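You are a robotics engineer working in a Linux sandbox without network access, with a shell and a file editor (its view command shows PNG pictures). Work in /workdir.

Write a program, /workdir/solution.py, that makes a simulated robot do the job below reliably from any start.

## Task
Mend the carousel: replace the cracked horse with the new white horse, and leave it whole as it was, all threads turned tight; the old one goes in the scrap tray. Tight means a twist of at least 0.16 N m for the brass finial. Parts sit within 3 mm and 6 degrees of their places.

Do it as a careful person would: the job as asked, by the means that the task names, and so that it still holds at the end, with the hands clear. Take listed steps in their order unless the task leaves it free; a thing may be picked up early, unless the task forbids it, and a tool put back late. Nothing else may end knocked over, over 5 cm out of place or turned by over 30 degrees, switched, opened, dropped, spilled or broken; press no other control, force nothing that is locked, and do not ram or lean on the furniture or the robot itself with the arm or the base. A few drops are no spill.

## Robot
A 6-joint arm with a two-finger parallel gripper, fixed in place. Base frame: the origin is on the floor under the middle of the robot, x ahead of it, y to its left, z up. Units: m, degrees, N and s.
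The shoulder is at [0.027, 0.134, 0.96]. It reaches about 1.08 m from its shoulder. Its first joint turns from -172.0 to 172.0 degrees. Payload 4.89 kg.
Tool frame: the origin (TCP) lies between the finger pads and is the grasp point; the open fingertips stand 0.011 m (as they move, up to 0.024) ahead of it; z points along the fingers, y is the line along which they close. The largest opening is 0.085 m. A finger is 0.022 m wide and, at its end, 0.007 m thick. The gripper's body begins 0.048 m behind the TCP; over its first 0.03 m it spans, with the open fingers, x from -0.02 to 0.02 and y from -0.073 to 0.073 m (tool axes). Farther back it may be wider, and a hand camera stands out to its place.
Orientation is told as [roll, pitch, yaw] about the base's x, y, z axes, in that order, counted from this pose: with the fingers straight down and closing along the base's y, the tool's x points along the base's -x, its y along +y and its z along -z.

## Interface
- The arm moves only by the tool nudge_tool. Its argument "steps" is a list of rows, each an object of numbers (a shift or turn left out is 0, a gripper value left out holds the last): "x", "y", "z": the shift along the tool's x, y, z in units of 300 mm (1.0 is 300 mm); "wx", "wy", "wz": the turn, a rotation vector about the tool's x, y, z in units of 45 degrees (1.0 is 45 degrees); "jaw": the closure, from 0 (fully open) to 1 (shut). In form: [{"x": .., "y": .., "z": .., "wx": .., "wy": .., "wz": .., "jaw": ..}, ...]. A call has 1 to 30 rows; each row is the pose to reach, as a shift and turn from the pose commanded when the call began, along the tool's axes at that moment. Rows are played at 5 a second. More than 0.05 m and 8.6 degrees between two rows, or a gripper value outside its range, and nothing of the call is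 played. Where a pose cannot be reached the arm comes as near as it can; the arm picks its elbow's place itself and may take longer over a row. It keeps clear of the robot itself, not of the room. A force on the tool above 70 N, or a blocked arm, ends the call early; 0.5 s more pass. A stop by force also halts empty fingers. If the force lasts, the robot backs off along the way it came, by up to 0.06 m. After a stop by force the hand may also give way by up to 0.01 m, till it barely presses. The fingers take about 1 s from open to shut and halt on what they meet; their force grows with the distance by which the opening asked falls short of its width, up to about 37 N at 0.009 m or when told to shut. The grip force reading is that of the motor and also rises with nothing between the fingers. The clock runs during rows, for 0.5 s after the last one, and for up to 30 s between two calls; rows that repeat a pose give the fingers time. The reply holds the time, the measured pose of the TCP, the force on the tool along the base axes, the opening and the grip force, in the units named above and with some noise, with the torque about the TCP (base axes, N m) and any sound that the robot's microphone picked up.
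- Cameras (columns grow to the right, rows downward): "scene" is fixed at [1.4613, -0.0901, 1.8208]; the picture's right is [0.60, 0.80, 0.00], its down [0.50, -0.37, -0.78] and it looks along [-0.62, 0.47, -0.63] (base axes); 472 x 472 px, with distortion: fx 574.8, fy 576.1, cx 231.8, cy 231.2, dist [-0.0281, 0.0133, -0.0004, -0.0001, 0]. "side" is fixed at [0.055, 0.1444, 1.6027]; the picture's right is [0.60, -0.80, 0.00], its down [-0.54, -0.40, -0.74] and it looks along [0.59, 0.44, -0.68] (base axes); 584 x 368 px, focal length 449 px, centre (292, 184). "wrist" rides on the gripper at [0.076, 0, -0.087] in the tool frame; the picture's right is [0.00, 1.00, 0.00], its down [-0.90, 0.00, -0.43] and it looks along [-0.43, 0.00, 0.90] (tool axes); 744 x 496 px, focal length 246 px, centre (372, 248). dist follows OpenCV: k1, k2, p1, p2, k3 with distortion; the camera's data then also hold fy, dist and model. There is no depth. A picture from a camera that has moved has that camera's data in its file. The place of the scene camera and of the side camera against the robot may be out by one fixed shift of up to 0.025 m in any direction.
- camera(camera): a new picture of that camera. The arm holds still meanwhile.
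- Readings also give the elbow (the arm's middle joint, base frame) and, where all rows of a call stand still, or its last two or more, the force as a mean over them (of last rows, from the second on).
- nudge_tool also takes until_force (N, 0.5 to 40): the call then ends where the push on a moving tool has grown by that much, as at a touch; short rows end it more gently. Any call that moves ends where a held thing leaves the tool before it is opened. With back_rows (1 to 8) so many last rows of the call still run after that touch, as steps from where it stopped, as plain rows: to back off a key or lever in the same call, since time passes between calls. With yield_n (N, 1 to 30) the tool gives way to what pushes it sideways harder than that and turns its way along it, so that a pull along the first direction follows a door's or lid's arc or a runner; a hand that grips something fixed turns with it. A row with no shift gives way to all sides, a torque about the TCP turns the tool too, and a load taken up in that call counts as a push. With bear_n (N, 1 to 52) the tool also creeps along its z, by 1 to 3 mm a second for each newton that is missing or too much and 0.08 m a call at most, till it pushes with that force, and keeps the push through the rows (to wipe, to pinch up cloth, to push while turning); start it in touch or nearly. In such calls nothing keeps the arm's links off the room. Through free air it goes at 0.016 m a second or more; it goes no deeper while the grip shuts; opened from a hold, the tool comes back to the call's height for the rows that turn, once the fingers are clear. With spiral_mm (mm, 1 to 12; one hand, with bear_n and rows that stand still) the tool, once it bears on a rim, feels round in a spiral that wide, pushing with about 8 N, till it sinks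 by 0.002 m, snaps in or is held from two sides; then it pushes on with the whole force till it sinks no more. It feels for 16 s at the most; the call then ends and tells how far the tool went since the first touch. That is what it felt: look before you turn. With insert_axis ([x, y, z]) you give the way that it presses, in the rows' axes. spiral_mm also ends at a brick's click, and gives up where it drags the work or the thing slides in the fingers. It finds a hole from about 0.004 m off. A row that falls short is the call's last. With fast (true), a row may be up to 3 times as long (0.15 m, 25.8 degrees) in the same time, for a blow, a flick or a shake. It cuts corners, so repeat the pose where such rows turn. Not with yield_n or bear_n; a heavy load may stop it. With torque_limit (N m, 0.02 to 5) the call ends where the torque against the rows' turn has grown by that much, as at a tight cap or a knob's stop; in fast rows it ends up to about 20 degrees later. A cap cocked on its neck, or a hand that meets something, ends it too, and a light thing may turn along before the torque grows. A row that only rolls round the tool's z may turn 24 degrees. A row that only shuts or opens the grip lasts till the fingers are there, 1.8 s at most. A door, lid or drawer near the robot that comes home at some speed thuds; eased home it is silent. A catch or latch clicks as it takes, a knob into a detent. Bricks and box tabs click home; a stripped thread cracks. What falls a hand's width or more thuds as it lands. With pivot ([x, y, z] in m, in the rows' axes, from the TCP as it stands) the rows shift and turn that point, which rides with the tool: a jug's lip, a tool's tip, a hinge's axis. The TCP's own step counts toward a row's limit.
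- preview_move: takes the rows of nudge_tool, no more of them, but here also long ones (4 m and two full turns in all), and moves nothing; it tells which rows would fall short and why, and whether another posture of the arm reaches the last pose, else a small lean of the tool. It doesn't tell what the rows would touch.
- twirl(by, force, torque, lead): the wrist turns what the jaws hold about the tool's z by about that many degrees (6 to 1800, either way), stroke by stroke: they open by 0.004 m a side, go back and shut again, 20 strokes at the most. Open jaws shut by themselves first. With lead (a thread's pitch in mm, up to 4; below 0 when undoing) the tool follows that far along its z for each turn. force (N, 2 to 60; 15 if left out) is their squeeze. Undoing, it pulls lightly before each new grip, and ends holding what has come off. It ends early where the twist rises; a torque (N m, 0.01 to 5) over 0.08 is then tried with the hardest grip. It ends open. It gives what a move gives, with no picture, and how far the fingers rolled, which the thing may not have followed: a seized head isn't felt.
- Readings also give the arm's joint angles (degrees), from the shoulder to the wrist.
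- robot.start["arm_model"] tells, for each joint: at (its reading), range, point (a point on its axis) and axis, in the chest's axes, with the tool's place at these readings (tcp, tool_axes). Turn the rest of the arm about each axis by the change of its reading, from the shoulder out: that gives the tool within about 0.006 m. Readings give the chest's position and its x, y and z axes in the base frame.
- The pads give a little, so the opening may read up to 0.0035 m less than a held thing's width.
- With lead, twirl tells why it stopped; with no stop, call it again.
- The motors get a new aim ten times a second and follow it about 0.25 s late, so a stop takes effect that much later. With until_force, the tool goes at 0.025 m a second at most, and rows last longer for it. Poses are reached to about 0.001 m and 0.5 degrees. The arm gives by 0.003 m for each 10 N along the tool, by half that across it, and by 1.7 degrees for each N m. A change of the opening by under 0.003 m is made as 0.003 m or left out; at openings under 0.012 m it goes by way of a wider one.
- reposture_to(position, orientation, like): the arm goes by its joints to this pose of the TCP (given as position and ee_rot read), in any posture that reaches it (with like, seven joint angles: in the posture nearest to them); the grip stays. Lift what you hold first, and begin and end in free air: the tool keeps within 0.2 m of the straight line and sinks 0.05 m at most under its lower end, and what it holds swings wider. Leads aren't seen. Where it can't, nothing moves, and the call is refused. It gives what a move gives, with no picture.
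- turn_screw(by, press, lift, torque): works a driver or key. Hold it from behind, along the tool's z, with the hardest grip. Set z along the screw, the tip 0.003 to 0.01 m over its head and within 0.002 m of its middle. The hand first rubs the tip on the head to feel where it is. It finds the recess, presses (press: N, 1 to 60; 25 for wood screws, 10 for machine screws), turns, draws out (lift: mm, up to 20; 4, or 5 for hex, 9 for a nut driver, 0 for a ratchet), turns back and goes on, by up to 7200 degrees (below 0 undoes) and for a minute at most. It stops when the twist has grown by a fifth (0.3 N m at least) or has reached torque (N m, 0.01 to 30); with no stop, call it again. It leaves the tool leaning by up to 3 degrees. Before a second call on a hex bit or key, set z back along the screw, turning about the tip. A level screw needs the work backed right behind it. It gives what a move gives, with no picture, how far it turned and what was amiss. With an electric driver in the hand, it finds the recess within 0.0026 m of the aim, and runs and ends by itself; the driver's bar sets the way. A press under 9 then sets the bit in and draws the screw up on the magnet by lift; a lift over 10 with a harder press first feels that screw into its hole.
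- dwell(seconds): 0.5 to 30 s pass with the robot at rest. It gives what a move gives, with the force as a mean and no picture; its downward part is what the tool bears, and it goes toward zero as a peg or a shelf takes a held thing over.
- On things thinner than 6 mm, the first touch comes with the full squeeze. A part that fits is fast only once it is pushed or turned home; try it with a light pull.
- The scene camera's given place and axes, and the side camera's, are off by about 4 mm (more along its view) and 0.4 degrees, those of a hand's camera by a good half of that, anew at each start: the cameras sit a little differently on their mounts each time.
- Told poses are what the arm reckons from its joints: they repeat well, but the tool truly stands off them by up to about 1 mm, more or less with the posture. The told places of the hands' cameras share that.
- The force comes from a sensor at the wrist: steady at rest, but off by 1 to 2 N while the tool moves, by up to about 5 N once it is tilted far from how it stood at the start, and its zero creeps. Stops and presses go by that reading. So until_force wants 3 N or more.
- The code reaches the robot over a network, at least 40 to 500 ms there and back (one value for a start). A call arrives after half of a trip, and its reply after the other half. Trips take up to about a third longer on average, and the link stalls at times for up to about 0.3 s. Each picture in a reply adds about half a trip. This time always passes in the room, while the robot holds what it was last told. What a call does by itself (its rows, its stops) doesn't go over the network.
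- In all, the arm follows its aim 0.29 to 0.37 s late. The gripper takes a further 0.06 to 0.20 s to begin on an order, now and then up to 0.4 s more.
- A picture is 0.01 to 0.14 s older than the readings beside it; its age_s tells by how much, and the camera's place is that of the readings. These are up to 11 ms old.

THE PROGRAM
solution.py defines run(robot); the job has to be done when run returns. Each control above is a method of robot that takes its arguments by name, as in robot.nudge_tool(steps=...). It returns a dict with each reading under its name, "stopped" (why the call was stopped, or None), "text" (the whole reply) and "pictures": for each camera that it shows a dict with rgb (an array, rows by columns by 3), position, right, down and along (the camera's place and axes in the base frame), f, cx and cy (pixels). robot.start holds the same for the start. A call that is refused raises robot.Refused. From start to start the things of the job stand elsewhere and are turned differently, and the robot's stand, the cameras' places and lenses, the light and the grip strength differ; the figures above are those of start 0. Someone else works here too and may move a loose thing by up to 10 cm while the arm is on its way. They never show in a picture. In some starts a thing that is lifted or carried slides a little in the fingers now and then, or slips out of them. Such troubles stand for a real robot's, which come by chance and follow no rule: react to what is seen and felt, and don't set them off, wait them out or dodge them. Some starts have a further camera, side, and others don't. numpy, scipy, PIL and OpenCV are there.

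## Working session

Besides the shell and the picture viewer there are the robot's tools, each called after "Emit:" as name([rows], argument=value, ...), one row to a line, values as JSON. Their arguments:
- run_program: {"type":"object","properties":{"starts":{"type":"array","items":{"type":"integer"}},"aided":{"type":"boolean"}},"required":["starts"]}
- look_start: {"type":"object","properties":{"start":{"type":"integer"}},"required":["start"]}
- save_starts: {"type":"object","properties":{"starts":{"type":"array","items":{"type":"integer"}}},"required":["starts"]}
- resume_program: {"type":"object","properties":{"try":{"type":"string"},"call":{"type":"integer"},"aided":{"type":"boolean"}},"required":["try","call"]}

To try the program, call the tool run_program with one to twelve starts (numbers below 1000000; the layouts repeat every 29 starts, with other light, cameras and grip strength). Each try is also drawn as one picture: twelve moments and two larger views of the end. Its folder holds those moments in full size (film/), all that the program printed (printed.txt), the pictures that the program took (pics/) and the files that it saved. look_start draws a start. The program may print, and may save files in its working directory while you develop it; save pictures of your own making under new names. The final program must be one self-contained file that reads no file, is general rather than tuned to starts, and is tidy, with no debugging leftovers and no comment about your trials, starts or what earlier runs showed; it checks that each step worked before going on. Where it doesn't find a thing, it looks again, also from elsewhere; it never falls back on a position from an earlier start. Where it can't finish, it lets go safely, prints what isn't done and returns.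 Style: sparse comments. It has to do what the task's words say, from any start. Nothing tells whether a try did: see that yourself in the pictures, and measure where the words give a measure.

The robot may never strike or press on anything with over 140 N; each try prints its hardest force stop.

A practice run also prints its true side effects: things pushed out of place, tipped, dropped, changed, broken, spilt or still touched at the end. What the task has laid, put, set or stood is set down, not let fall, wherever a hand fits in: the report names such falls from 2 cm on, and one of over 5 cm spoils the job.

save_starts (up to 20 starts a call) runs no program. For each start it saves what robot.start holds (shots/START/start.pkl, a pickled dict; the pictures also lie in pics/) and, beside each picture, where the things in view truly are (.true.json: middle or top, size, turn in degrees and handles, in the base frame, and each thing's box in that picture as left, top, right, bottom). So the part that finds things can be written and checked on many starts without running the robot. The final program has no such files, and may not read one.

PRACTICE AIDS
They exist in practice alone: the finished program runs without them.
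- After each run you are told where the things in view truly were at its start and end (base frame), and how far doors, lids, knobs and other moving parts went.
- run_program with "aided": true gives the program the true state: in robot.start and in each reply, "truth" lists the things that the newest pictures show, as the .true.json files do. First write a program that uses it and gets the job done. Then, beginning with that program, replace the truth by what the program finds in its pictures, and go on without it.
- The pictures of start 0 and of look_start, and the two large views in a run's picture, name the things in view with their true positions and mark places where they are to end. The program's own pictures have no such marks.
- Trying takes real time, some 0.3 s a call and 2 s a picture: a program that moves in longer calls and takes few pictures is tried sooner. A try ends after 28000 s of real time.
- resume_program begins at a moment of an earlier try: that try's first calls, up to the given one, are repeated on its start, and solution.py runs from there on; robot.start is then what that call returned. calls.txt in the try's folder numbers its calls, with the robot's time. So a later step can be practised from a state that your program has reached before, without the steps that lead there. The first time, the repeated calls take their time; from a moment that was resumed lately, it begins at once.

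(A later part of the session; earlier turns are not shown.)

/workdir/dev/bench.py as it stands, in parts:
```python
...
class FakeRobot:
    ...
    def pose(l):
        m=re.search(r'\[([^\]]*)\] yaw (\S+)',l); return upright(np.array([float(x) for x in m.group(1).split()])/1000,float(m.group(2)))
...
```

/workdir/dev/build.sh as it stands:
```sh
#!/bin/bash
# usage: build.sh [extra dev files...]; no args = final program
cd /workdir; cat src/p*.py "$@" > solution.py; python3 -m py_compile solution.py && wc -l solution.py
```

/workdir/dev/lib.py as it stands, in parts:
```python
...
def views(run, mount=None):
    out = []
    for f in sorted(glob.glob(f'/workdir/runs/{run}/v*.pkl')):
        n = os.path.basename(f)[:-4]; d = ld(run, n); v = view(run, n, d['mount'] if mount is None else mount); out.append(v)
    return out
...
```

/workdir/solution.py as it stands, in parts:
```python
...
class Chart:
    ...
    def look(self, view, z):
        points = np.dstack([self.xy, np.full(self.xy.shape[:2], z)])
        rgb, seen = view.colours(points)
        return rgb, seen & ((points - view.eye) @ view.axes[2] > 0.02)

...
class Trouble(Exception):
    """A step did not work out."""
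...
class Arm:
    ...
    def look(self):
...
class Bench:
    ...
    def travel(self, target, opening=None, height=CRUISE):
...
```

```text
                                                                                                                                                                                                                                                                                                                                                                                                                                                                                                                                                                                                                                                                                                                                                                                                                                                                                                                                                                                                                                                                                                                                                                                                                                                                                                                                                                                                                                                                                                                                                                                                                                                                                                                                                                                                                                                                                                                                                                                                                                                                                                                                                                                                                                                                                                                                                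                                                                                                                                                                                                                                                  .

start 5033: the program ran to its end; ended at 567 s after 223 calls; force stops 0; side effects: none; picture: runs/053_start5033/film.png
truly, at the start (base frame, m): carousel base middle [0.617, 0.605, 0.899], turned 4.0 degrees; white horse middle [0.813, 0.544, 0.855], turned -10.0 degrees; white horse middle [0.667, 0.609, 0.891], turned 94.0 degrees; white horse middle [0.613, 0.655, 0.891], turned -176.0 degrees; white horse middle [0.567, 0.601, 0.891], turned -86.0 degrees; striped canopy middle [0.617, 0.605, 0.961], turned 4.0 degrees; brass finial middle [0.617, 0.605, 1.004], turned 4.0 degrees; cracked horse middle [0.621, 0.555, 0.891], turned 4.0 degrees; scrap tray top [0.405, 0.615, 0.804], turned 0.0 degrees
truly, at the end (base frame, m): carousel base middle [0.617, 0.605, 0.899], turned 4.0 degrees; white horse middle [0.813, 0.544, 0.855], turned -10.0 degrees; white horse middle [0.667, 0.609, 0.891], turned 94.0 degrees; white horse middle [0.63, 0.634, 0.892], turned -176.0 degrees; white horse middle [0.568, 0.598, 0.892], turned -88.0 degrees; striped canopy middle [0.601, 0.644, 0.94], turned 17.0 degrees; brass finial middle [0.447, 0.765, 0.815], turned 135.0 degrees; cracked horse middle [0.621, 0.555, 0.891], turned 3.0 degrees; scrap tray top [0.405, 0.615, 0.804], turned 0.0 degrees; scrap tray middle [0.405, 0.615, 0.817], turned 0.0 degrees
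truly, parts that move: top wrapping sideboard drawer slides from 0 (shut) to 308 (open) mm: 0 at the start, 0 to 0 on the way, 0 at the end; middle wrapping sideboard drawer slides from 0 (shut) to 308 (open) mm: 0 at the start, 0 to 0 on the way, 0 at the end
                                                                                                                                                                                                                                                                                                                                                                                                                                                                                                                                                                                                                                                                                                                                                                                                                                                                                                                                                                                                                                                                                                                                                                                                                                                                                                                                                                                                                                                                                                                                                                                                                                                                                                                                                                                                                                                                                                                                                                                                                                                                                                                                                                                                                          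                                                                                                                                                                                                                                                                                                                                                                        .

start 5034: the program ran to its end; ended at 614 s after 293 calls; force stops 0; side effects: none; picture: runs/053_start5034/film.png
truly, at the start (base frame, m): carousel base middle [0.462, 0.596, 0.899], turned -19.0 degrees; white horse middle [0.704, 0.581, 0.855], turned -3.0 degrees; white horse middle [0.509, 0.581, 0.891], turned 71.0 degrees; white horse middle [0.478, 0.644, 0.891], turned 161.0 degrees; white horse middle [0.414, 0.612, 0.891], turned -109.0 degrees; striped canopy middle [0.462, 0.596, 0.961], turned -19.0 degrees; brass finial middle [0.462, 0.596, 1.004], turned -19.0 degrees; cracked horse middle [0.446, 0.549, 0.891], turned -19.0 degrees; scrap tray top [0.255, 0.615, 0.804], turned 0.0 degrees; scrap tray middle [0.255, 0.615, 0.817], turned 0.0 degrees
truly, at the end (base frame, m): carousel base middle [0.462, 0.596, 0.899], turned -20.0 degrees; white horse middle [0.446, 0.549, 0.891], turned -20.0 degrees; white horse middle [0.509, 0.581, 0.891], turned 70.0 degrees; white horse middle [0.478, 0.644, 0.891], turned 160.0 degrees; white horse middle [0.414, 0.612, 0.891], turned -110.0 degrees; striped canopy middle [0.462, 0.596, 0.961], turned -19.0 degrees; brass finial middle [0.462, 0.596, 1.004], turned 165.0 degrees; cracked horse middle [0.255, 0.606, 0.811], turned -18.0 degrees; scrap tray top [0.255, 0.614, 0.804], turned 0.0 degrees; scrap tray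 middle [0.255, 0.614, 0.817], turned 0.0 degrees
truly, parts that move: top wrapping sideboard drawer slides from 0 (shut) to 308 (open) mm: 0 at the start, 0 to 0 on the way, 0 at the end; middle wrapping sideboard drawer slides from 0 (shut) to 308 (open) mm: 0 at the start, 0 to 0 on the way, 0 at the end
                                                                                                                                                                                                                                                                                                                                                                                                                                                                                                                                                                                                                                                                                                                                                                                                                                                                                                                                                                                                                                                                                                                                                                                                                                                                                                                                                                                                                                                                                                                                                                                                                                                                                                                                                                                                                                                                                                                                                                                                                                                                                                                                                                        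                                                                                                                                                                                                                                                                                                                                                                                                                          .

start 5035: the program ran to its end; ended at 790 s after 356 calls; force stops 0; side effects: none; picture: runs/053_start5035/film.png
truly, at the start (base frame, m): carousel base middle [0.458, 0.594, 0.899], turned 5.0 degrees; white horse middle [0.645, 0.502, 0.855], turned -30.0 degrees; white horse middle [0.508, 0.6, 0.891], turned 95.0 degrees; white horse middle [0.452, 0.644, 0.891], turned -175.0 degrees; white horse middle [0.408, 0.588, 0.891], turned -85.0 degrees; striped canopy middle [0.458, 0.594, 0.961], turned 5.0 degrees; brass finial middle [0.458, 0.594, 1.004], turned 5.0 degrees; cracked horse middle [0.464, 0.544, 0.891], turned 5.0 degrees; scrap tray top [0.255, 0.565, 0.804], turned 0.0 degrees; scrap tray middle [0.255, 0.565, 0.817], turned 0.0 degrees
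truly, at the end (base frame, m): carousel base middle [0.458, 0.594, 0.899], turned 5.0 degrees; white horse middle [0.463, 0.544, 0.891], turned 5.0 degrees; white horse middle [0.508, 0.599, 0.891], turned 95.0 degrees; white horse middle [0.452, 0.644, 0.891], turned -175.0 degrees; white horse middle [0.408, 0.588, 0.891], turned -85.0 degrees; striped canopy middle [0.457, 0.594, 0.961], turned -175.0 degrees; brass finial middle [0.458, 0.594, 1.004], turned -142.0 degrees; cracked horse middle [0.248, 0.521, 0.811], turned 10.0 degrees; scrap tray top [0.247, 0.528, 0.804], turned -10.0 degrees; scrap tray middle [0.247, 0.528, 0.817], turned -10.0 degrees; wooden block middle [0.644, 0.503, 0.808], turned -30.0 degrees
truly, parts that move: top wrapping sideboard drawer slides from 0 (shut) to 308 (open) mm: 0 at the start, 0 to 0 on the way, 0 at the end; right wrapping sideboard door turns from 0 (shut) to 108 (open) degrees: 0 at the start, 0 to 0 on the way, 0 at the end
                                                                                                                                                                                                                                                                                                                                                                                                                                                                                                                                                                                                                                                                                                                                                                                                                                                                                                                                                                                                                                                                                                                                                                                                                                                                                                                                                                                                                                                      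                                                                                                                                                                                                                                                                                                                                                                                                                                                                                                                                                                                                                                                                                                                                                                                                                                                                                                                                                                                                                                                                                                                                            .

start 5036: the program ran to its end; ended at 734 s after 345 calls; force stops 0; side effects: none; picture: runs/053_start5036/film.png
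truly, at the start (base frame, m): carousel base middle [0.622, 0.593, 0.899], turned -30.0 degrees; white horse middle [0.858, 0.476, 0.855], turned -5.0 degrees; white horse middle [0.646, 0.637, 0.891], turned 150.0 degrees; white horse middle [0.578, 0.617, 0.891], turned -120.0 degrees; striped canopy middle [0.622, 0.593, 0.961], turned -30.0 degrees; brass finial middle [0.622, 0.593, 1.004], turned -30.0 degrees; cracked horse middle [0.598, 0.549, 0.891], turned -30.0 degrees; scrap tray top [0.405, 0.515, 0.804], turned 0.0 degrees; tissue box middle [0.149, 0.579, 0.836], turned 18.0 degrees
truly, at the end (base frame, m): carousel base middle [0.622, 0.593, 0.899], turned -30.0 degrees; white horse middle [0.598, 0.549, 0.891], turned -30.0 degrees; white horse middle [0.579, 0.617, 0.891], turned -120.0 degrees; striped canopy middle [0.623, 0.592, 0.961], turned -30.0 degrees; brass finial middle [0.622, 0.593, 1.004], turned -52.0 degrees; cracked horse middle [0.414, 0.523, 0.811], turned -39.0 degrees; scrap tray top [0.406, 0.516, 0.804], turned 0.0 degrees; scrap tray middle [0.406, 0.516, 0.817], turned 0.0 degrees
truly, parts that move: top wrapping sideboard drawer slides from 0 (shut) to 308 (open) mm: 0 at the start, 0 to 0 on the way, 0 at the end; middle wrapping sideboard drawer slides from 0 (shut) to 308 (open) mm: 0 at the start, 0 to 0 on the way, 0 at the end
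                                                                                                                                                                                                                                                                                                                                                                                                                                                                                                                                                                                                                                                                                                                                                                                                                                                                                                                                                                                                                                                                                                                                                                                                                                                                                                                                                                                                                                                                                                                                                                                                                                                                                                                                                                                                                                                                                                                                                                                                                                                                                                                                                                                                                                                                                                                                                                                                                                                                                                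                                                                                                  .

start 5037: the program ran to its end; ended at 463 s after 255 calls; force stops 0; side effects: none; picture: runs/053_start5037/film.png
truly, at the start (base frame, m): carousel base middle [0.395, 0.759, 0.899], turned 7.0 degrees; white horse middle [0.612, 0.623, 0.855], turned 0.0 degrees; white horse middle [0.445, 0.766, 0.891], turned 97.0 degrees; white horse middle [0.388, 0.808, 0.891], turned -173.0 degrees; white horse middle [0.346, 0.752, 0.891], turned -83.0 degrees; striped canopy middle [0.395, 0.759, 0.961], turned 7.0 degrees; brass finial middle [0.395, 0.759, 1.004], turned 7.0 degrees; cracked horse middle [0.402, 0.709, 0.891], turned 7.0 degrees; scrap tray top [0.205, 0.665, 0.804], turned 0.0 degrees
truly, at the end (base frame, m): carousel base middle [0.395, 0.759, 0.899], turned 7.0 degrees; white horse middle [0.403, 0.71, 0.891], turned 7.0 degrees; white horse middle [0.445, 0.766, 0.891], turned 97.0 degrees; white horse middle [0.388, 0.808, 0.891], turned -173.0 degrees; white horse middle [0.346, 0.752, 0.891], turned -83.0 degrees; striped canopy middle [0.396, 0.758, 0.961], turned 7.0 degrees; brass finial middle [0.395, 0.759, 1.004], turned 73.0 degrees; cracked horse middle [0.196, 0.664, 0.811], turned -92.0 degrees; scrap tray top [0.204, 0.665, 0.804], turned 0.0 degrees; scrap tray middle [0.204, 0.665, 0.817], turned 0.0 degrees; wooden block middle [0.611, 0.623, 0.808], turned 0.0 degrees
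truly, parts that move: top wrapping sideboard drawer slides from 0 (shut) to 308 (open) mm: 0 at the start, 0 to 0 on the way, 0 at the end; middle wrapping sideboard drawer slides from 0 (shut) to 308 (open) mm: 0 at the start, 0 to 0 on the way, 0 at the end
                                                                                                                                                                                                                                                                                                                                                                                                                                                                                                                                                                                                                                                                                                                                                                                                                                                                                                                                                                                                                                                                                                                                                                                                                                                                                                                                                                                                                                                                                                                                                                                                                                                                                                                                                                                                                                                                                                                                                                                                                                                                                                                                                                                                                          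                                                                                                                                                                                                                                                                                                                                                                        .

start 5038: the program ran to its end; ended at 1104 s after 409 calls; force stops 0; side effects: none; picture: runs/053_start5038/film.png
truly, at the start (base frame, m): carousel base middle [0.514, 0.625, 0.899], turned 42.0 degrees; white horse middle [0.742, 0.531, 0.855], turned -29.0 degrees; white horse middle [0.55, 0.66, 0.891], turned 132.0 degrees; white horse middle [0.479, 0.662, 0.891], turned -138.0 degrees; white horse middle [0.477, 0.591, 0.891], turned -48.0 degrees; striped canopy middle [0.514, 0.625, 0.961], turned 42.0 degrees; brass finial middle [0.514, 0.625, 1.004], turned 42.0 degrees; cracked horse middle [0.548, 0.589, 0.891], turned 42.0 degrees; scrap tray top [0.305, 0.565, 0.804], turned 0.0 degrees
truly, at the end (base frame, m): carousel base middle [0.514, 0.625, 0.899], turned 42.0 degrees; white horse middle [0.742, 0.531, 0.855], turned -29.0 degrees; white horse middle [0.55, 0.66, 0.891], turned 132.0 degrees; white horse middle [0.488, 0.65, 0.897], turned -135.0 degrees; white horse middle [0.477, 0.591, 0.891], turned -48.0 degrees; striped canopy middle [0.48, 0.655, 0.941], turned 51.0 degrees; brass finial middle [0.644, 0.53, 0.815], turned 80.0 degrees; cracked horse middle [0.548, 0.589, 0.891], turned 42.0 degrees; scrap tray top [0.305, 0.565, 0.804], turned 0.0 degrees; scrap tray middle [0.305, 0.565, 0.817], turned 0.0 degrees
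truly, parts that move: top wrapping sideboard drawer slides from 0 (shut) to 308 (open) mm: 0 at the start, 0 to 0 on the way, 0 at the end
                                                                                                                                                                                                                                                                                                                                                                                                                                                                                                                                                                                                                                                                                                                                                                                                                                                                                                                                                                                                                                                                                                                                                                                                                                                                                                                                                                                                                                                                                                                                                                                                                                                                                                                                                                                                                                                                                                                                                                                                                                                                                                                                                                                                                                                                                                                                                   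                                                                                                                                                                                                                                               .

start 5039: the program ran to its end; ended at 580 s after 227 calls; force stops 0; side effects: none; picture: runs/053_start5039/film.png
truly, at the start (base frame, m): carousel base middle [0.614, 0.634, 0.899], turned -37.0 degrees; white horse middle [0.81, 0.533, 0.855], turned 18.0 degrees; white horse middle [0.654, 0.604, 0.891], turned 53.0 degrees; white horse middle [0.643, 0.674, 0.891], turned 143.0 degrees; white horse middle [0.574, 0.663, 0.891], turned -127.0 degrees; striped canopy middle [0.614, 0.634, 0.961], turned -37.0 degrees; brass finial middle [0.614, 0.634, 1.004], turned -37.0 degrees; cracked horse middle [0.584, 0.593, 0.891], turned -37.0 degrees; scrap tray top [0.405, 0.565, 0.804], turned 0.0 degrees
truly, at the end (base frame, m): carousel base middle [0.614, 0.634, 0.899], turned -37.0 degrees; white horse middle [0.81, 0.533, 0.855], turned 18.0 degrees; white horse middle [0.654, 0.604, 0.891], turned 53.0 degrees; white horse middle [0.643, 0.674, 0.892], turned 143.0 degrees; white horse middle [0.592, 0.639, 0.873], turned -115.0 degrees; striped canopy middle [0.58, 0.651, 0.936], turned -3.0 degrees; brass finial middle [0.534, 0.509, 0.815], turned 79.0 degrees; cracked horse middle [0.586, 0.593, 0.892], turned -38.0 degrees; scrap tray top [0.405, 0.565, 0.804], turned 0.0 degrees; scrap tray middle [0.405, 0.565, 0.817], turned 0.0 degrees
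truly, parts that move: top wrapping sideboard drawer slides from 0 (shut) to 308 (open) mm: 0 at the start, 0 to 0 on the way, 0 at the end; middle wrapping sideboard drawer slides from 0 (shut) to 308 (open) mm: 0 at the start, 0 to 0 on the way, 0 at the end
                                                                                                                                                                                                                                                                                                                                                                                                                                                                                                                                                                                                                                                                                                                                                                                                                                                                                                                                                                                                                                                                                                                                                                                                                                                                                                                                                                                                                                                                                                                                                                                                                                                                                                                                                                                                                                                                                                                                                                                                                                                                                                                                                                                                                          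                                                                                                                                                                                                                                                                                                                                                                        .
```

```bash
cd /workdir; python3 dev/st.py 053 15 | grep -v "lay .* l0 c0" | cut -c1-150
```

```text
== 053_start5030
96: INJECT finial row 11 of 16 remove_finial.lay.carry.go [0.2954, 0.7214, 0.8532] 1
113: see finial v18 near 295,721,810: 0.72 300,721,816 l5 c-106 T 300,722,815 l0
133: INJECT canopy row 4 of 19 remove_canopy.lay.carry.go [0.4509, 0.6203, 1.0711] 0
148: see canopy v26 near 455,625,810: 0.16 749,593,871 l99 c108 T 441,336,31 l145
189: Could not take the canopy off: the arm fell short.
202: see canopy v47 near 455,625,810: 0.10 747,607,874 l86 c110 T 441,336,31 l145
243: Could not take the canopy off: the arm fell short.
256: see canopy v68 near 455,625,810: 0.11 755,600,865 l107 c105 T 441,336,31 l145
297: Could not take the canopy off: the arm fell short.
310: see canopy v89 near 455,625,810: 0.13 747,596,868 l106 c107 T 441,336,31 l145
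351: Could not take the canopy off: the arm fell short.
364: see canopy v110 near 455,625,810: 0.12 751,599,866 l107 c105 T 441,336,31 l145
...
525: Not done: lay the cracked horse in the tray; take the canopy off; find the cracked horse; fit the new horse; put the canopy back; screw the finia
== 053_start5031
124: INJECT canopy row 10 of 19 remove_canopy.lay.carry.go [0.4601, 0.7418, 0.9488] 1
140: see canopy v23 near 464,745,810: 0.96 447,748,827 l0 c-119 T 447,748,827 l0
158: INJECT cracked horse row 9 of 14 scrap_old.carry.go [0.3061, 0.6061, 0.9489] 0
170: see cracked horse v30 near 306,616,810: 0.75 310,653,811 l90 c150 T 311,653,811 l90
179: lay cracked horse 357,586,808 l80 c151
193: see cracked horse v35 near 306,616,810: 0.77 315,611,810 l91 c151 T 315,612,811 l90
277: see finial v51 near 332,770,810: 0.78 333,770,815 l3 c-81 T 332,770,815 l0
287: INJECT finial row 12 of 20 screw_on.start_thread.over_rod.carry.go [0.4831, 0.6295, 1.0151] 1
299: see finial v56 near 483,629,810: 0.43 397,639,813 l94 c-125 T 398,639,813 l90
306: see finial v59 near 403,647,810: 0.19 402,646,817 l12 c104 T 398,639,813 l90
320: see finial v65 near 397,567,810: 0.69 402,642,820 l32 c-98 T 398,639,813 l90
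326: Could not screw the finial tight: the fingers met something on their way to the finial.
...
569: The carousel is mended.
== 053_start5032
143: Could not lay the cracked horse in the tray: the cracked horse is not in the fingers.
164: lay cracked horse 178,514,807 l80 c63
178: see cracked horse v31 near 205,567,810: 0.79 202,558,811 l90 c64 T 203,557,811 l90
253: see finial v45 near 239,702,810: 0.73 239,701,816 l2 c-68 T 239,701,815 l0
261: INJECT finial row 17 of 21 screw_on.start_thread.over_rod.carry.go [0.4236, 0.5553, 1.0361] 1
279: see finial v51 near 424,556,810: 0.28 435,506,852 l149 c-121 T 363,640,815 l0
293: see finial v57 near 380,543,810: 0.73 363,642,815 l0 c168 T 363,640,815 l0
301: lay finial 299,701,800 l0 c90
315: see finial v61 near 299,701,810: 0.77 299,700,816 l5 c-104 T 299,700,815 l0
323: Could not screw the finial tight: stopped in row 4: the held thing left the tool.
328: lay finial 449,716,800 l0 c90
342: see finial v67 near 448,716,810: 0.72 447,717,816 l4 c-124 T 448,716,815 l0
442: The carousel is mended.
== 053_start5033
91: INJECT finial row 9 of 20 remove_finial.lay.carry.go [0.4955, 0.709, 0.8904] 1
108: see finial v18 near 496,709,810: 0.58 510,699,815 l1 c-135 T 510,699,815 l0
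115: lay finial 447,764,800 l0 c-90
129: see finial v22 near 447,765,810: 0.70 447,765,815 l1 c-83 T 447,765,815 l0
147: INJECT canopy row 2 of 18 remove_canopy.lay.carry.go [0.5959, 0.6688, 1.0711] 0
162: see canopy v30 near 599,674,810: 0.14 604,624,916 l92 c104 T 601,644,940 l69
213: Could not take the canopy off: the canopy is not found.
226: see canopy v55 near 599,674,810: 0.11 642,626,899 l119 c84 T 601,644,940 l69
277: Could not take the canopy off: the canopy is not found.
282: Not done: lay the cracked horse in the tray; take the canopy off; find the cracked horse; fit the new horse; put the canopy back; screw the finia
== 053_start5034
89: INJECT finial row 11 of 16 remove_finial.lay.carry.go [0.5162, 0.7565, 0.8664] 1
106: see finial v18 near 516,757,810: 0.89 473,750,813 l94 c-1 T 472,750,813 l90
114: lay finial 280,757,807 l38 c-170
129: see finial v22 near 276,756,810: 0.76 280,758,816 l5 c-102 T 280,759,815 l0
178: lay cracked horse 236,560,807 l80 c71
192: see cracked horse v35 near 255,616,810: 0.76 254,607,812 l90 c72 T 255,606,811 l90
265: see finial v49 near 280,759,810: 0.73 280,759,815 l3 c-123 T 280,759,815 l0
269: Could not screw the finial tight: the finial stands in an awkward place.
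280: see finial v53 near 201,795,810: 0.76 193,798,816 l1 c-122 T 194,798,815 l0
286: lay finial 337,756,800 l0 c-110
300: see finial v57 near 337,757,810: 0.78 337,756,816 l4 c-121 T 337,757,815 l0
385: The carousel is mended.
== 053_start5035
90: INJECT finial row 2 of 17 remove_finial.lay.carry.go [0.4667, 0.6501, 1.0081] 1
108: see finial v18 near 466,650,810: 0.60 386,706,813 l95 c-105 T 386,705,813 l90
115: see finial v21 near 388,715,810: 0.58 386,705,813 l92 c-103 T 386,705,813 l90
122: lay finial 352,712,817 l123 c-150
137: see finial v25 near 348,709,810: 0.64 341,706,807 l125 c-150 T 341,706,809 l121
145: lay finial 754,511,807 l38 c110
160: see finial v29 near 752,514,810: 0.65 753,513,815 l2 c-132 T 753,513,815 l0
179: INJECT canopy row 6 of 17 remove_canopy.lay.carry.go [0.3879, 0.69, 1.0189] 0
194: see canopy v37 near 391,696,810: 0.78 295,744,827 l178 c-105 T 295,743,827 l180
202: lay canopy 374,741,853 l145 c-170
216: see canopy v41 near 362,739,810: 0.63 357,740,829 l144 c-157 T 357,740,831 l144
221: lay canopy 368,724,858 l52 c110
...
453: The carousel is mended.
== 053_start5036
140: INJECT cracked horse row 8 of 11 scrap_old.carry.go [0.4008, 0.5063, 0.9495] 0
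152: see cracked horse v27 near 405,514,810: 0.82 410,474,811 l90 c-151 T 410,473,811 l90
164: lay cracked horse 444,561,808 l80 c-131
178: see cracked horse v32 near 406,516,810: 0.81 413,524,811 l90 c-129 T 414,523,811 l90
252: see finial v46 near 753,499,810: 0.67 752,499,816 l1 c-139 T 752,498,815 l0
256: Could not screw the finial tight: the finial stands in an awkward place.
266: see finial v50 near 687,485,810: 0.63 687,485,816 l4 c-91 T 687,485,815 l0
271: lay finial 482,663,800 l0 c90
272: INJECT finial row 5 of 22 screw_on.take_finial.stand.lay.carry.go [0.6308, 0.5304, 0.9997] 1
284: see finial v54 near 631,534,810: 0.68 660,502,816 l2 c-116 T 661,502,815 l0
293: lay finial 482,663,800 l0 c50
307: see finial v58 near 482,664,810: 0.67 482,663,816 l4 c-133 T 482,663,815 l0
...
443: The carousel is mended.
== 053_start5037
119: INJECT canopy row 11 of 18 remove_canopy.lay.carry.go [0.2463, 0.8344, 0.9616] 1
135: see canopy v23 near 247,840,810: 0.93 265,833,828 l0 c-102 T 265,833,827 l0
158: lay cracked horse 146,669,808 l80 c-3
172: see cracked horse v31 near 206,666,810: 0.82 197,665,812 l90 c-3 T 196,664,811 l90
247: see finial v45 near 496,650,810: 0.71 496,650,816 l4 c-109 T 496,650,815 l0
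337: The carousel is mended.
== 053_start5038
113: INJECT canopy row 5 of 19 remove_canopy.lay.carry.go [0.4367, 0.6969, 1.0464] 0
128: see canopy v23 near 440,702,810: 0.13 489,646,920 l80 c128 T 480,655,941 l67
169: Could not take the canopy off: the arm fell short.
182: see canopy v44 near 440,702,810: 0.16 521,631,911 l102 c-46 T 480,655,941 l67
223: Could not take the canopy off: the arm fell short.
236: see canopy v65 near 440,702,810: 0.13 518,627,913 l101 c-46 T 480,655,941 l67
277: Could not take the canopy off: the arm fell short.
290: see canopy v86 near 440,702,810: 0.11 518,624,912 l100 c-47 T 480,655,941 l67
331: Could not take the canopy off: the arm fell short.
344: see canopy v107 near 440,702,810: 0.13 519,626,910 l101 c-46 T 480,655,941 l67
385: Could not take the canopy off: the arm fell short.
398: see canopy v128 near 440,702,810: 0.14 518,625,910 l104 c-48 T 480,655,941 l67
...
498: Not done: lay the cracked horse in the tray; take the canopy off; find the cracked horse; fit the new horse; put the canopy back; screw the finia
== 053_start5039
95: INJECT finial row 9 of 17 remove_finial.lay.carry.go [0.6602, 0.5142, 0.9243] 1
112: see finial v18 near 660,514,810: 0.75 656,534,815 l2 c-104 T 657,534,815 l0
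120: lay finial 533,509,800 l0 c-50
134: see finial v22 near 534,509,810: 0.76 534,509,815 l1 c-103 T 534,509,815 l0
151: INJECT canopy row 4 of 18 remove_canopy.lay.carry.go [0.5255, 0.6916, 1.0673] 0
166: see canopy v30 near 529,696,810: 0.14 609,639,912 l101 c121 T 580,651,936 l75
217: Could not take the canopy off: the canopy is not found.
230: see canopy v55 near 529,696,810: 0.13 582,649,921 l73 c152 T 580,651,936 l75
281: Could not take the canopy off: the canopy is not found.
286: Not done: lay the cracked horse in the tray; take the canopy off; find the cracked horse; fit the new horse; put the canopy back; screw the finia
```

```bash
cd /workdir; for r in 5030:189 5038:169; do sed -n "$((${r#*:}-4)),${r#*:}p" runs/053_start${r%:*}/printed.txt | cut -c1-420; done; echo; for f in runs/*/printed.txt; do if ! grep -q INJECT $f; then grep -H "left the tool\|not in the fingers" $f | grep "Could not" | sed 's/; the commanded.*//; s/stopped in row [0-9]*: //; s/runs.//; s/.printed.txt//'; fi; done | awk -F: '{print $1":"$2":"$3}' | sort | uniq -c | tail -50
```

```text
LOOK v44 #143 328.0 remove_canopy.stand.locate.close_ups.look [0.1086, 0.456, 0.9743] [-0.2, -30.1, 131.6]
  #144 332.2 remove_canopy.stand.locate.close_ups.travel.go [0.0466, 0.4943, 0.9971] [0.1, -10.1, 91.6] F[0.1, -0.6, 0.3] T0.02 w0.0451 g0 q6 -17  
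LOOK v45 #145 332.2 remove_canopy.stand.locate.close_ups.look [0.0466, 0.4943, 0.9971] [0.1, -10.1, 91.6]
  #146 335.1 remove_canopy.stand.locate.close_ups.travel.go [0.0064, 0.4666, 1.0599] [-3.1, -22.9, 65.1] F[0.7, -0.8, 0.0] T0.02 w0.0451 g0 q6 19  ["out of reach, approached as far as the arm can: row 9 (row 9: the arm would meet the robot's body; short by 0.013 m and 8.0 degrees)"]
Could not take the canopy off: the arm fell short.
LOOK v41 #126 272.2 remove_canopy.stand.locate.close_ups.look [0.1454, 0.5081, 0.9969] [0.0, -9.9, 164.0]
  #127 276.7 remove_canopy.stand.locate.close_ups.travel.go [0.1105, 0.4848, 0.9973] [-0.2, -9.9, 84.2] F[0.9, -0.2, -0.1] T0.03 w0.0452 g0 q6 -17  
LOOK v42 #128 276.7 remove_canopy.stand.locate.close_ups.look [0.1105, 0.4848, 0.9973] [-0.2, -9.9, 84.2]
  #129 279.4 remove_canopy.stand.locate.close_ups.travel.go [0.0587, 0.4581, 1.0602] [-2.4, -25.5, 52.9] F[0.2, 0.1, -0.4] T0.02 w0.0452 g0 q6 26  ["out of reach, approached as far as the arm can: row 9 (row 9: the arm would meet the robot's body; short by 0.005 m and 3.0 degrees)"]
Could not take the canopy off: the arm fell short.

      1 017_start0:Could not take the finial off: the held thing left the tool
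      1 017_start13:Could not lay the cracked horse in the tray: the held thing left the tool
      1 017_start13:Could not take the finial off: the held thing left the tool
      1 017_start8:Could not put the canopy back: the held thing left the tool
      1 019_start22:Could not put the canopy back: the held thing left the tool
      1 019_start4:Could not screw the finial tight: the held thing left the tool
      1 019_start9:Could not screw the finial tight: the finial is not in the fingers.
      1 020_start0:Could not lay the cracked horse in the tray: the held thing left the tool
      1 020_start4:Could not take the finial off: the held thing left the tool
      1 025_start40:Could not fit the new horse: the held thing left the tool
      1 025_start40:Could not screw the finial tight: the held thing left the tool
      1 026_start35:Could not take the finial off: the held thing left the tool
      1 026_start39:Could not screw the finial tight: the held thing left the tool
      1 026_start45:Could not put the canopy back: the held thing left the tool
      1 028_start67:Could not put the canopy back: the canopy is not in the fingers.
      1 028_start78:Could not screw the finial tight: the held thing left the tool
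      1 028_start80:Could not lay the cracked horse in the tray: the held thing left the tool
      2 028_start80:Could not put the canopy back: the held thing left the tool
      1 030_start67:Could not the canopy is not in the fingers:
      1 031_start83:Could not fit the new horse: the held thing left the tool
      1 032_start1002:Could not fit the new horse: the held thing left the tool
      1 032_start1002:Could not fit the new horse: the new horse is not in the fingers.
      1 036_start1999:Could not screw the finial tight: the held thing left the tool
      1 036_start2003:Could not fit the new horse: the held thing left the tool
      1 036_start2003:Could not take the finial off: the held thing left the tool
      1 038_start19:Could not take the finial off: the held thing left the tool
      1 038_start2009:Could not lay the cracked horse in the tray: the held thing left the tool
      1 039_start3012:Could not screw the finial tight: the held thing left the tool
      1 039_start3020:Could not put the canopy back: the held thing left the tool
      1 041_start3014:Could not put the canopy back: the canopy is not in the fingers.
      1 045_start4013:Could not screw the finial tight: the held thing left the tool
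      1 045_start4017:Could not lay the cracked horse in the tray: the held thing left the tool
      1 045_start4017:Could not put the canopy back: the held thing left the tool
      2 046_start4026:Could not put the canopy back: the held thing left the tool
      2 046_start4046:Could not screw the finial tight: the held thing left the tool
      1 046_start4048:Could not put the canopy back: the held thing left the tool
```

```bash
cd /workdir; for r in 017_start8 019_start22 026_start45 028_start80 039_start3020 045_start4017 046_start4026 046_start4048; do echo == $r; grep -B3 -m2 "Could not put the canopy back.*left" runs/$r/printed.txt | grep "left the tool" | grep "#" | cut -c1-170; grep "^MOUNT" runs/$r/printed.txt | sed 's/.*\] \[\(.*\)\] yaw.*/\1/' ; grep "^SIGHTINGS canopy" runs/$r/printed.txt | head -2 | sed 's/.*near/near/; s/|.*TRUE/TRUE/' | cut -c1-170; grep "^Could\|^Not done\|^The car" runs/$r/printed.txt | cut -c1-90 | tail -3; done; head -5 runs/046_start4026/calls.txt
```

```text
== 017_start8
  #137 269.6 close_canopy.take_canopy.go [0.3419, 0.6868, 0.886] [0.1, -15.1, 67.9] F[-0.7, -0.1, -2.0] T0.00 w0.0000 g10 q6 -11 stopped in row 4: the held thing left the
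514.2 636.9 934.1
Could not put the canopy back: stopped in row 4: the held thing left the tool; the command
The carousel is mended.
== 019_start22
  #153 254.7 close_canopy.carry.go [0.5696, 0.6663, 1.0706] [0.3, -15.0, 52.5] F[0.1, 0.1, -0.1] T0.02 w0.0000 g25 q6 -10 stopped in row 12: the held thing left the tool 
614.2 633.4 933.9
Could not put the canopy back: the canopy is not found.
Could not put the canopy back: the canopy is not found.
Not done: put the canopy back; screw the finial tight.
== 026_start45
  #154 257.9 close_canopy.take_canopy.go [0.5485, 0.7893, 0.8847] [0.1, -15.1, 58.3] F[1.1, -0.4, -2.2] T0.05 w0.0000 g10 q6 -9 stopped in row 4: the held thing left the 
617.2 604.7 932.9
near [551. 795. 810.] 0.81 [549. 797. 826.] lean 0 course -126 TRUE [0.549, 0.798, 0.827] yaw 13.0 tilt 0 z [0.8, 0.855]
Could not put the canopy back: stopped in row 4: the held thing left the tool; the command
The carousel is mended.
== 028_start80
  #160 304.4 close_canopy.carry.go [0.4887, 0.719, 0.9792] [0.2, -14.7, 59.3] F[-0.3, 0.2, 0.4] T-0.04 w0.0000 g20 q6 -10 stopped in row 6: the held thing left the tool 
  #182 361.7 close_canopy.carry.go [0.4935, 0.7215, 0.9834] [-0.1, -15.0, 59.0] F[0.0, -0.3, 0.4] T0.00 w0.0000 g25 q6 -10 stopped in row 4: the held thing left the tool 
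613.7 633.3 934.7
near [492. 724. 810.] 0.97 [497. 727. 828.] lean 0 course -89 TRUE [0.497, 0.727, 0.827] yaw -24.0 tilt 0 z [0.8, 0.855]
near [496. 727. 810.] 0.87 [500. 729. 828.] lean 0 course -168 TRUE [0.5, 0.73, 0.827] yaw -23.0 tilt 0 z [0.8, 0.855]
Could not put the canopy back: stopped in row 6: the held thing left the tool; the command
Could not put the canopy back: stopped in row 4: the held thing left the tool; the command
The carousel is mended.
== 039_start3020
Could not put the canopy back: stopped in row 12: the held thing left the tool; the comman
The carousel is mended.
== 045_start4017
Could not lay the cracked horse in the tray: the cracked horse is not found.
Could not put the canopy back: stopped in row 7: the held thing left the tool; the command
Not done: lay the cracked horse in the tray.
== 046_start4026
Could not put the canopy back: stopped in row 7: the held thing left the tool; the command
Could not put the canopy back: stopped in row 4: the held thing left the tool; the command
The carousel is mended.
== 046_start4048
Could not put the canopy back: stopped in row 4: the held thing left the tool; the command
Could not screw the finial tight: the finial stands in an awkward place.
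The carousel is mended.
1 4.8 s nudge_tool
2 5.0 s camera
3 8.7 s nudge_tool
4 8.9 s camera
5 14.1 s nudge_tool
```

```bash
cd /workdir; cat > /tmp/e.py <<'E'
from dev.ed import sub
sub(3,'''class Lost(Trouble):''','''class Short(Trouble):
    """The arm cannot get to a pose."""


class Lost(Trouble):''')
sub(3,"raise Trouble('a pose is out of reach')","raise Short('a pose is out of reach')")
sub(3,"raise Trouble('the arm fell short')","raise Short('the arm fell short')")
sub(5,'''            self.travel(stance, 0.045)
            views.append(self.look())''','''            with suppress(Short):
                self.travel(stance, 0.045)
            views.append(self.look())''')
E
PYTHONPATH=. python3 /tmp/e.py; dev/build.sh; python3 dev/lint.py; rm -rf dev/src_v7; cp -r src dev/src_v7; cp solution.py dev/final_054.py; diff dev/final_044.py solution.py
```

```text
1999 solution.py
unused run
attrs stored never loaded set()
714a715,718
>     def settled(self, pose):
>         """Where it comes to rest when it is let go on the sideboard in that pose."""
>         return pose
> 
757a762,764
>         in_sight = view.colours(guess(self.model(guess.inv()(view.eye))[:, :3]))[1]
>         if in_sight.mean() < 0.4:
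>             return guess
785a793,796
> class Short(Trouble):
>     """The arm cannot get to a pose."""
> 
> 
886c897
<             raise Trouble('a pose is out of reach')
---
>             raise Short('a pose is out of reach')
890c901
<             raise Trouble('the arm fell short')
---
>             raise Short('the arm fell short')
964,966c975,978
< def tip_height(tool, opening):
<     corners = [(x, side * (opening / 2 + 0.007), fingertips(opening)) for x in (-0.011, 0.011) for side in (-1, 1)]
<     return tool(corners)[:, 2].min()
---
> def tip_height(tool, opening, floor):
>     """How far the fingertips are above the floor."""
>     corners = tool([(x, y * (opening / 2 + 0.007), fingertips(opening)) for x in (-0.011, 0.011) for y in (-1, 1)])
>     return (corners[:, 2] - floor(corners)).min()
1078c1090
<                        (180, -40)):
---
>                        (180, -40), (0, -30), (180, 15), (0, -10), (0, 15), (0, 45), (180, -55)):
1080c1092,1094
<         yield raised(tool, max(floor(pinch) + 0.002 - tip_height(tool, width), 0))
---
>         lift = 0.002 - min(tip_height(tool, opening, floor) for opening in (width, width + 0.014))
>         if lift < 0.013:
>             yield raised(tool, max(lift, 0))
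1090c1104,1105
<     footprint, doubt, trust, askews = 0.03, 0.0025, 0.63, (0, 25, -25, 55, -55, 90)
---
>     footprint, doubt, trust = 0.03, 0.0025, 0.63
>     askews = 0, 25, -25, 12, -12, 55, -55, 40, -40, 90, 72, -72
1122c1137
<                 if tip_height(pose @ tool, width + 0.014) > floor((pose @ tool).p) + 0.002]
---
>                 if tip_height(pose @ tool, width + 0.014, floor) > 0.002]
1150a1166,1169
>     def settled(self, pose):
>         on_side = leaning(90, 90 * np.sign(pose.R[2, 1]))
>         return self.resting(at_height(pose(self.middle), TABLE), turned(EZ, pose.course) @ on_side)
> 
1306c1325,1326
<             self.travel(stance, 0.045)
---
>             with suppress(Short):
>                 self.travel(stance, 0.045)
1380c1400
<         return (stop for stop in self.parked(part, part.lying()) if self.plan(part, stop, goals))
---
>         return (stop for stop in self.parked(part, part.lying()) if self.plan(part, part.settled(stop), goals))
1418c1438
<         leeway = tip_height(tool, self.span + 0.014) - self.floor(tool.p) - 0.002
---
>         leeway = tip_height(tool, self.span + 0.014, self.floor) - 0.002
1471c1491
< STROKE, ATTEMPTS = 236.0, 5
---
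> STROKE, ATTEMPTS = 236.0, 8
1837c1857,1859
<         """The grip on the pole that leaves the most room, both at the block and at the socket."""
---
>         """The grip on the pole that leaves the most room, both at the block and at the socket.
>         Failing that, one with which the horse can be given a quarter turn on its block.
>         """
1841,1842c1863,1869
<             here, there = (pole_grip(pose, *choice) for pose in (horse, self.place()))
<             return min(0.012, ease(here, obstacles, 0.02), spare(there), spare(raised(there, 0.03)))
---
>             swing, tilt = choice
>             here = ease(pole_grip(horse, swing, tilt), obstacles, 0.02)
>             if abs(swing) > 45:
>                 there = ease(pole_grip(horse, swing + 90 * np.sign(swing), tilt), obstacles, 0.02)
>                 return min(0.012, here, there) - 0.009
>             there = pole_grip(self.place(), swing, tilt)
>             return min(0.012, here, spare(there), spare(raised(there, 0.03)))
1844,1845c1871,1872
<         choices = ((swing, tilt) for tilt in (25, 35, 10) for swing in (0, -15, 15, -30, 30, -45, 45))
<         return pole_grip(horse, *max(choices, key=margin))
---
>         swings = 0, -15, 15, -30, 30, -45, 45, 135, -135, 90, -90
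>         return pole_grip(horse, *max(((swing, tilt) for tilt in (25, 35, 10) for swing in swings), key=margin))
1848c1875
<         """Takes the new horse off its block. Tells whether it stood there."""
---
>         """Takes the new horse off its block. Tells whether it is then held from its outer side."""
1866c1893
<                 return True
---
>                 return self.grasp.inv().R[1, 2] > 0.06
1960c1987
<             failures += 3 if isinstance(trouble, Lost) else 1
---
>             failures += ATTEMPTS // 2 if isinstance(trouble, Lost) else 1
1964,1965c1991,1993
<             can_wait = step == job.retrieve_finial or step == job.scrap_old and job.pulled
<             if failures >= 3 and can_wait and not job.held:
---
>             can_wait = step == job.retrieve_finial and failures >= ATTEMPTS // 2 \
>                 or step == job.scrap_old and job.pulled and failures >= ATTEMPTS
>             if can_wait and not job.held:
```

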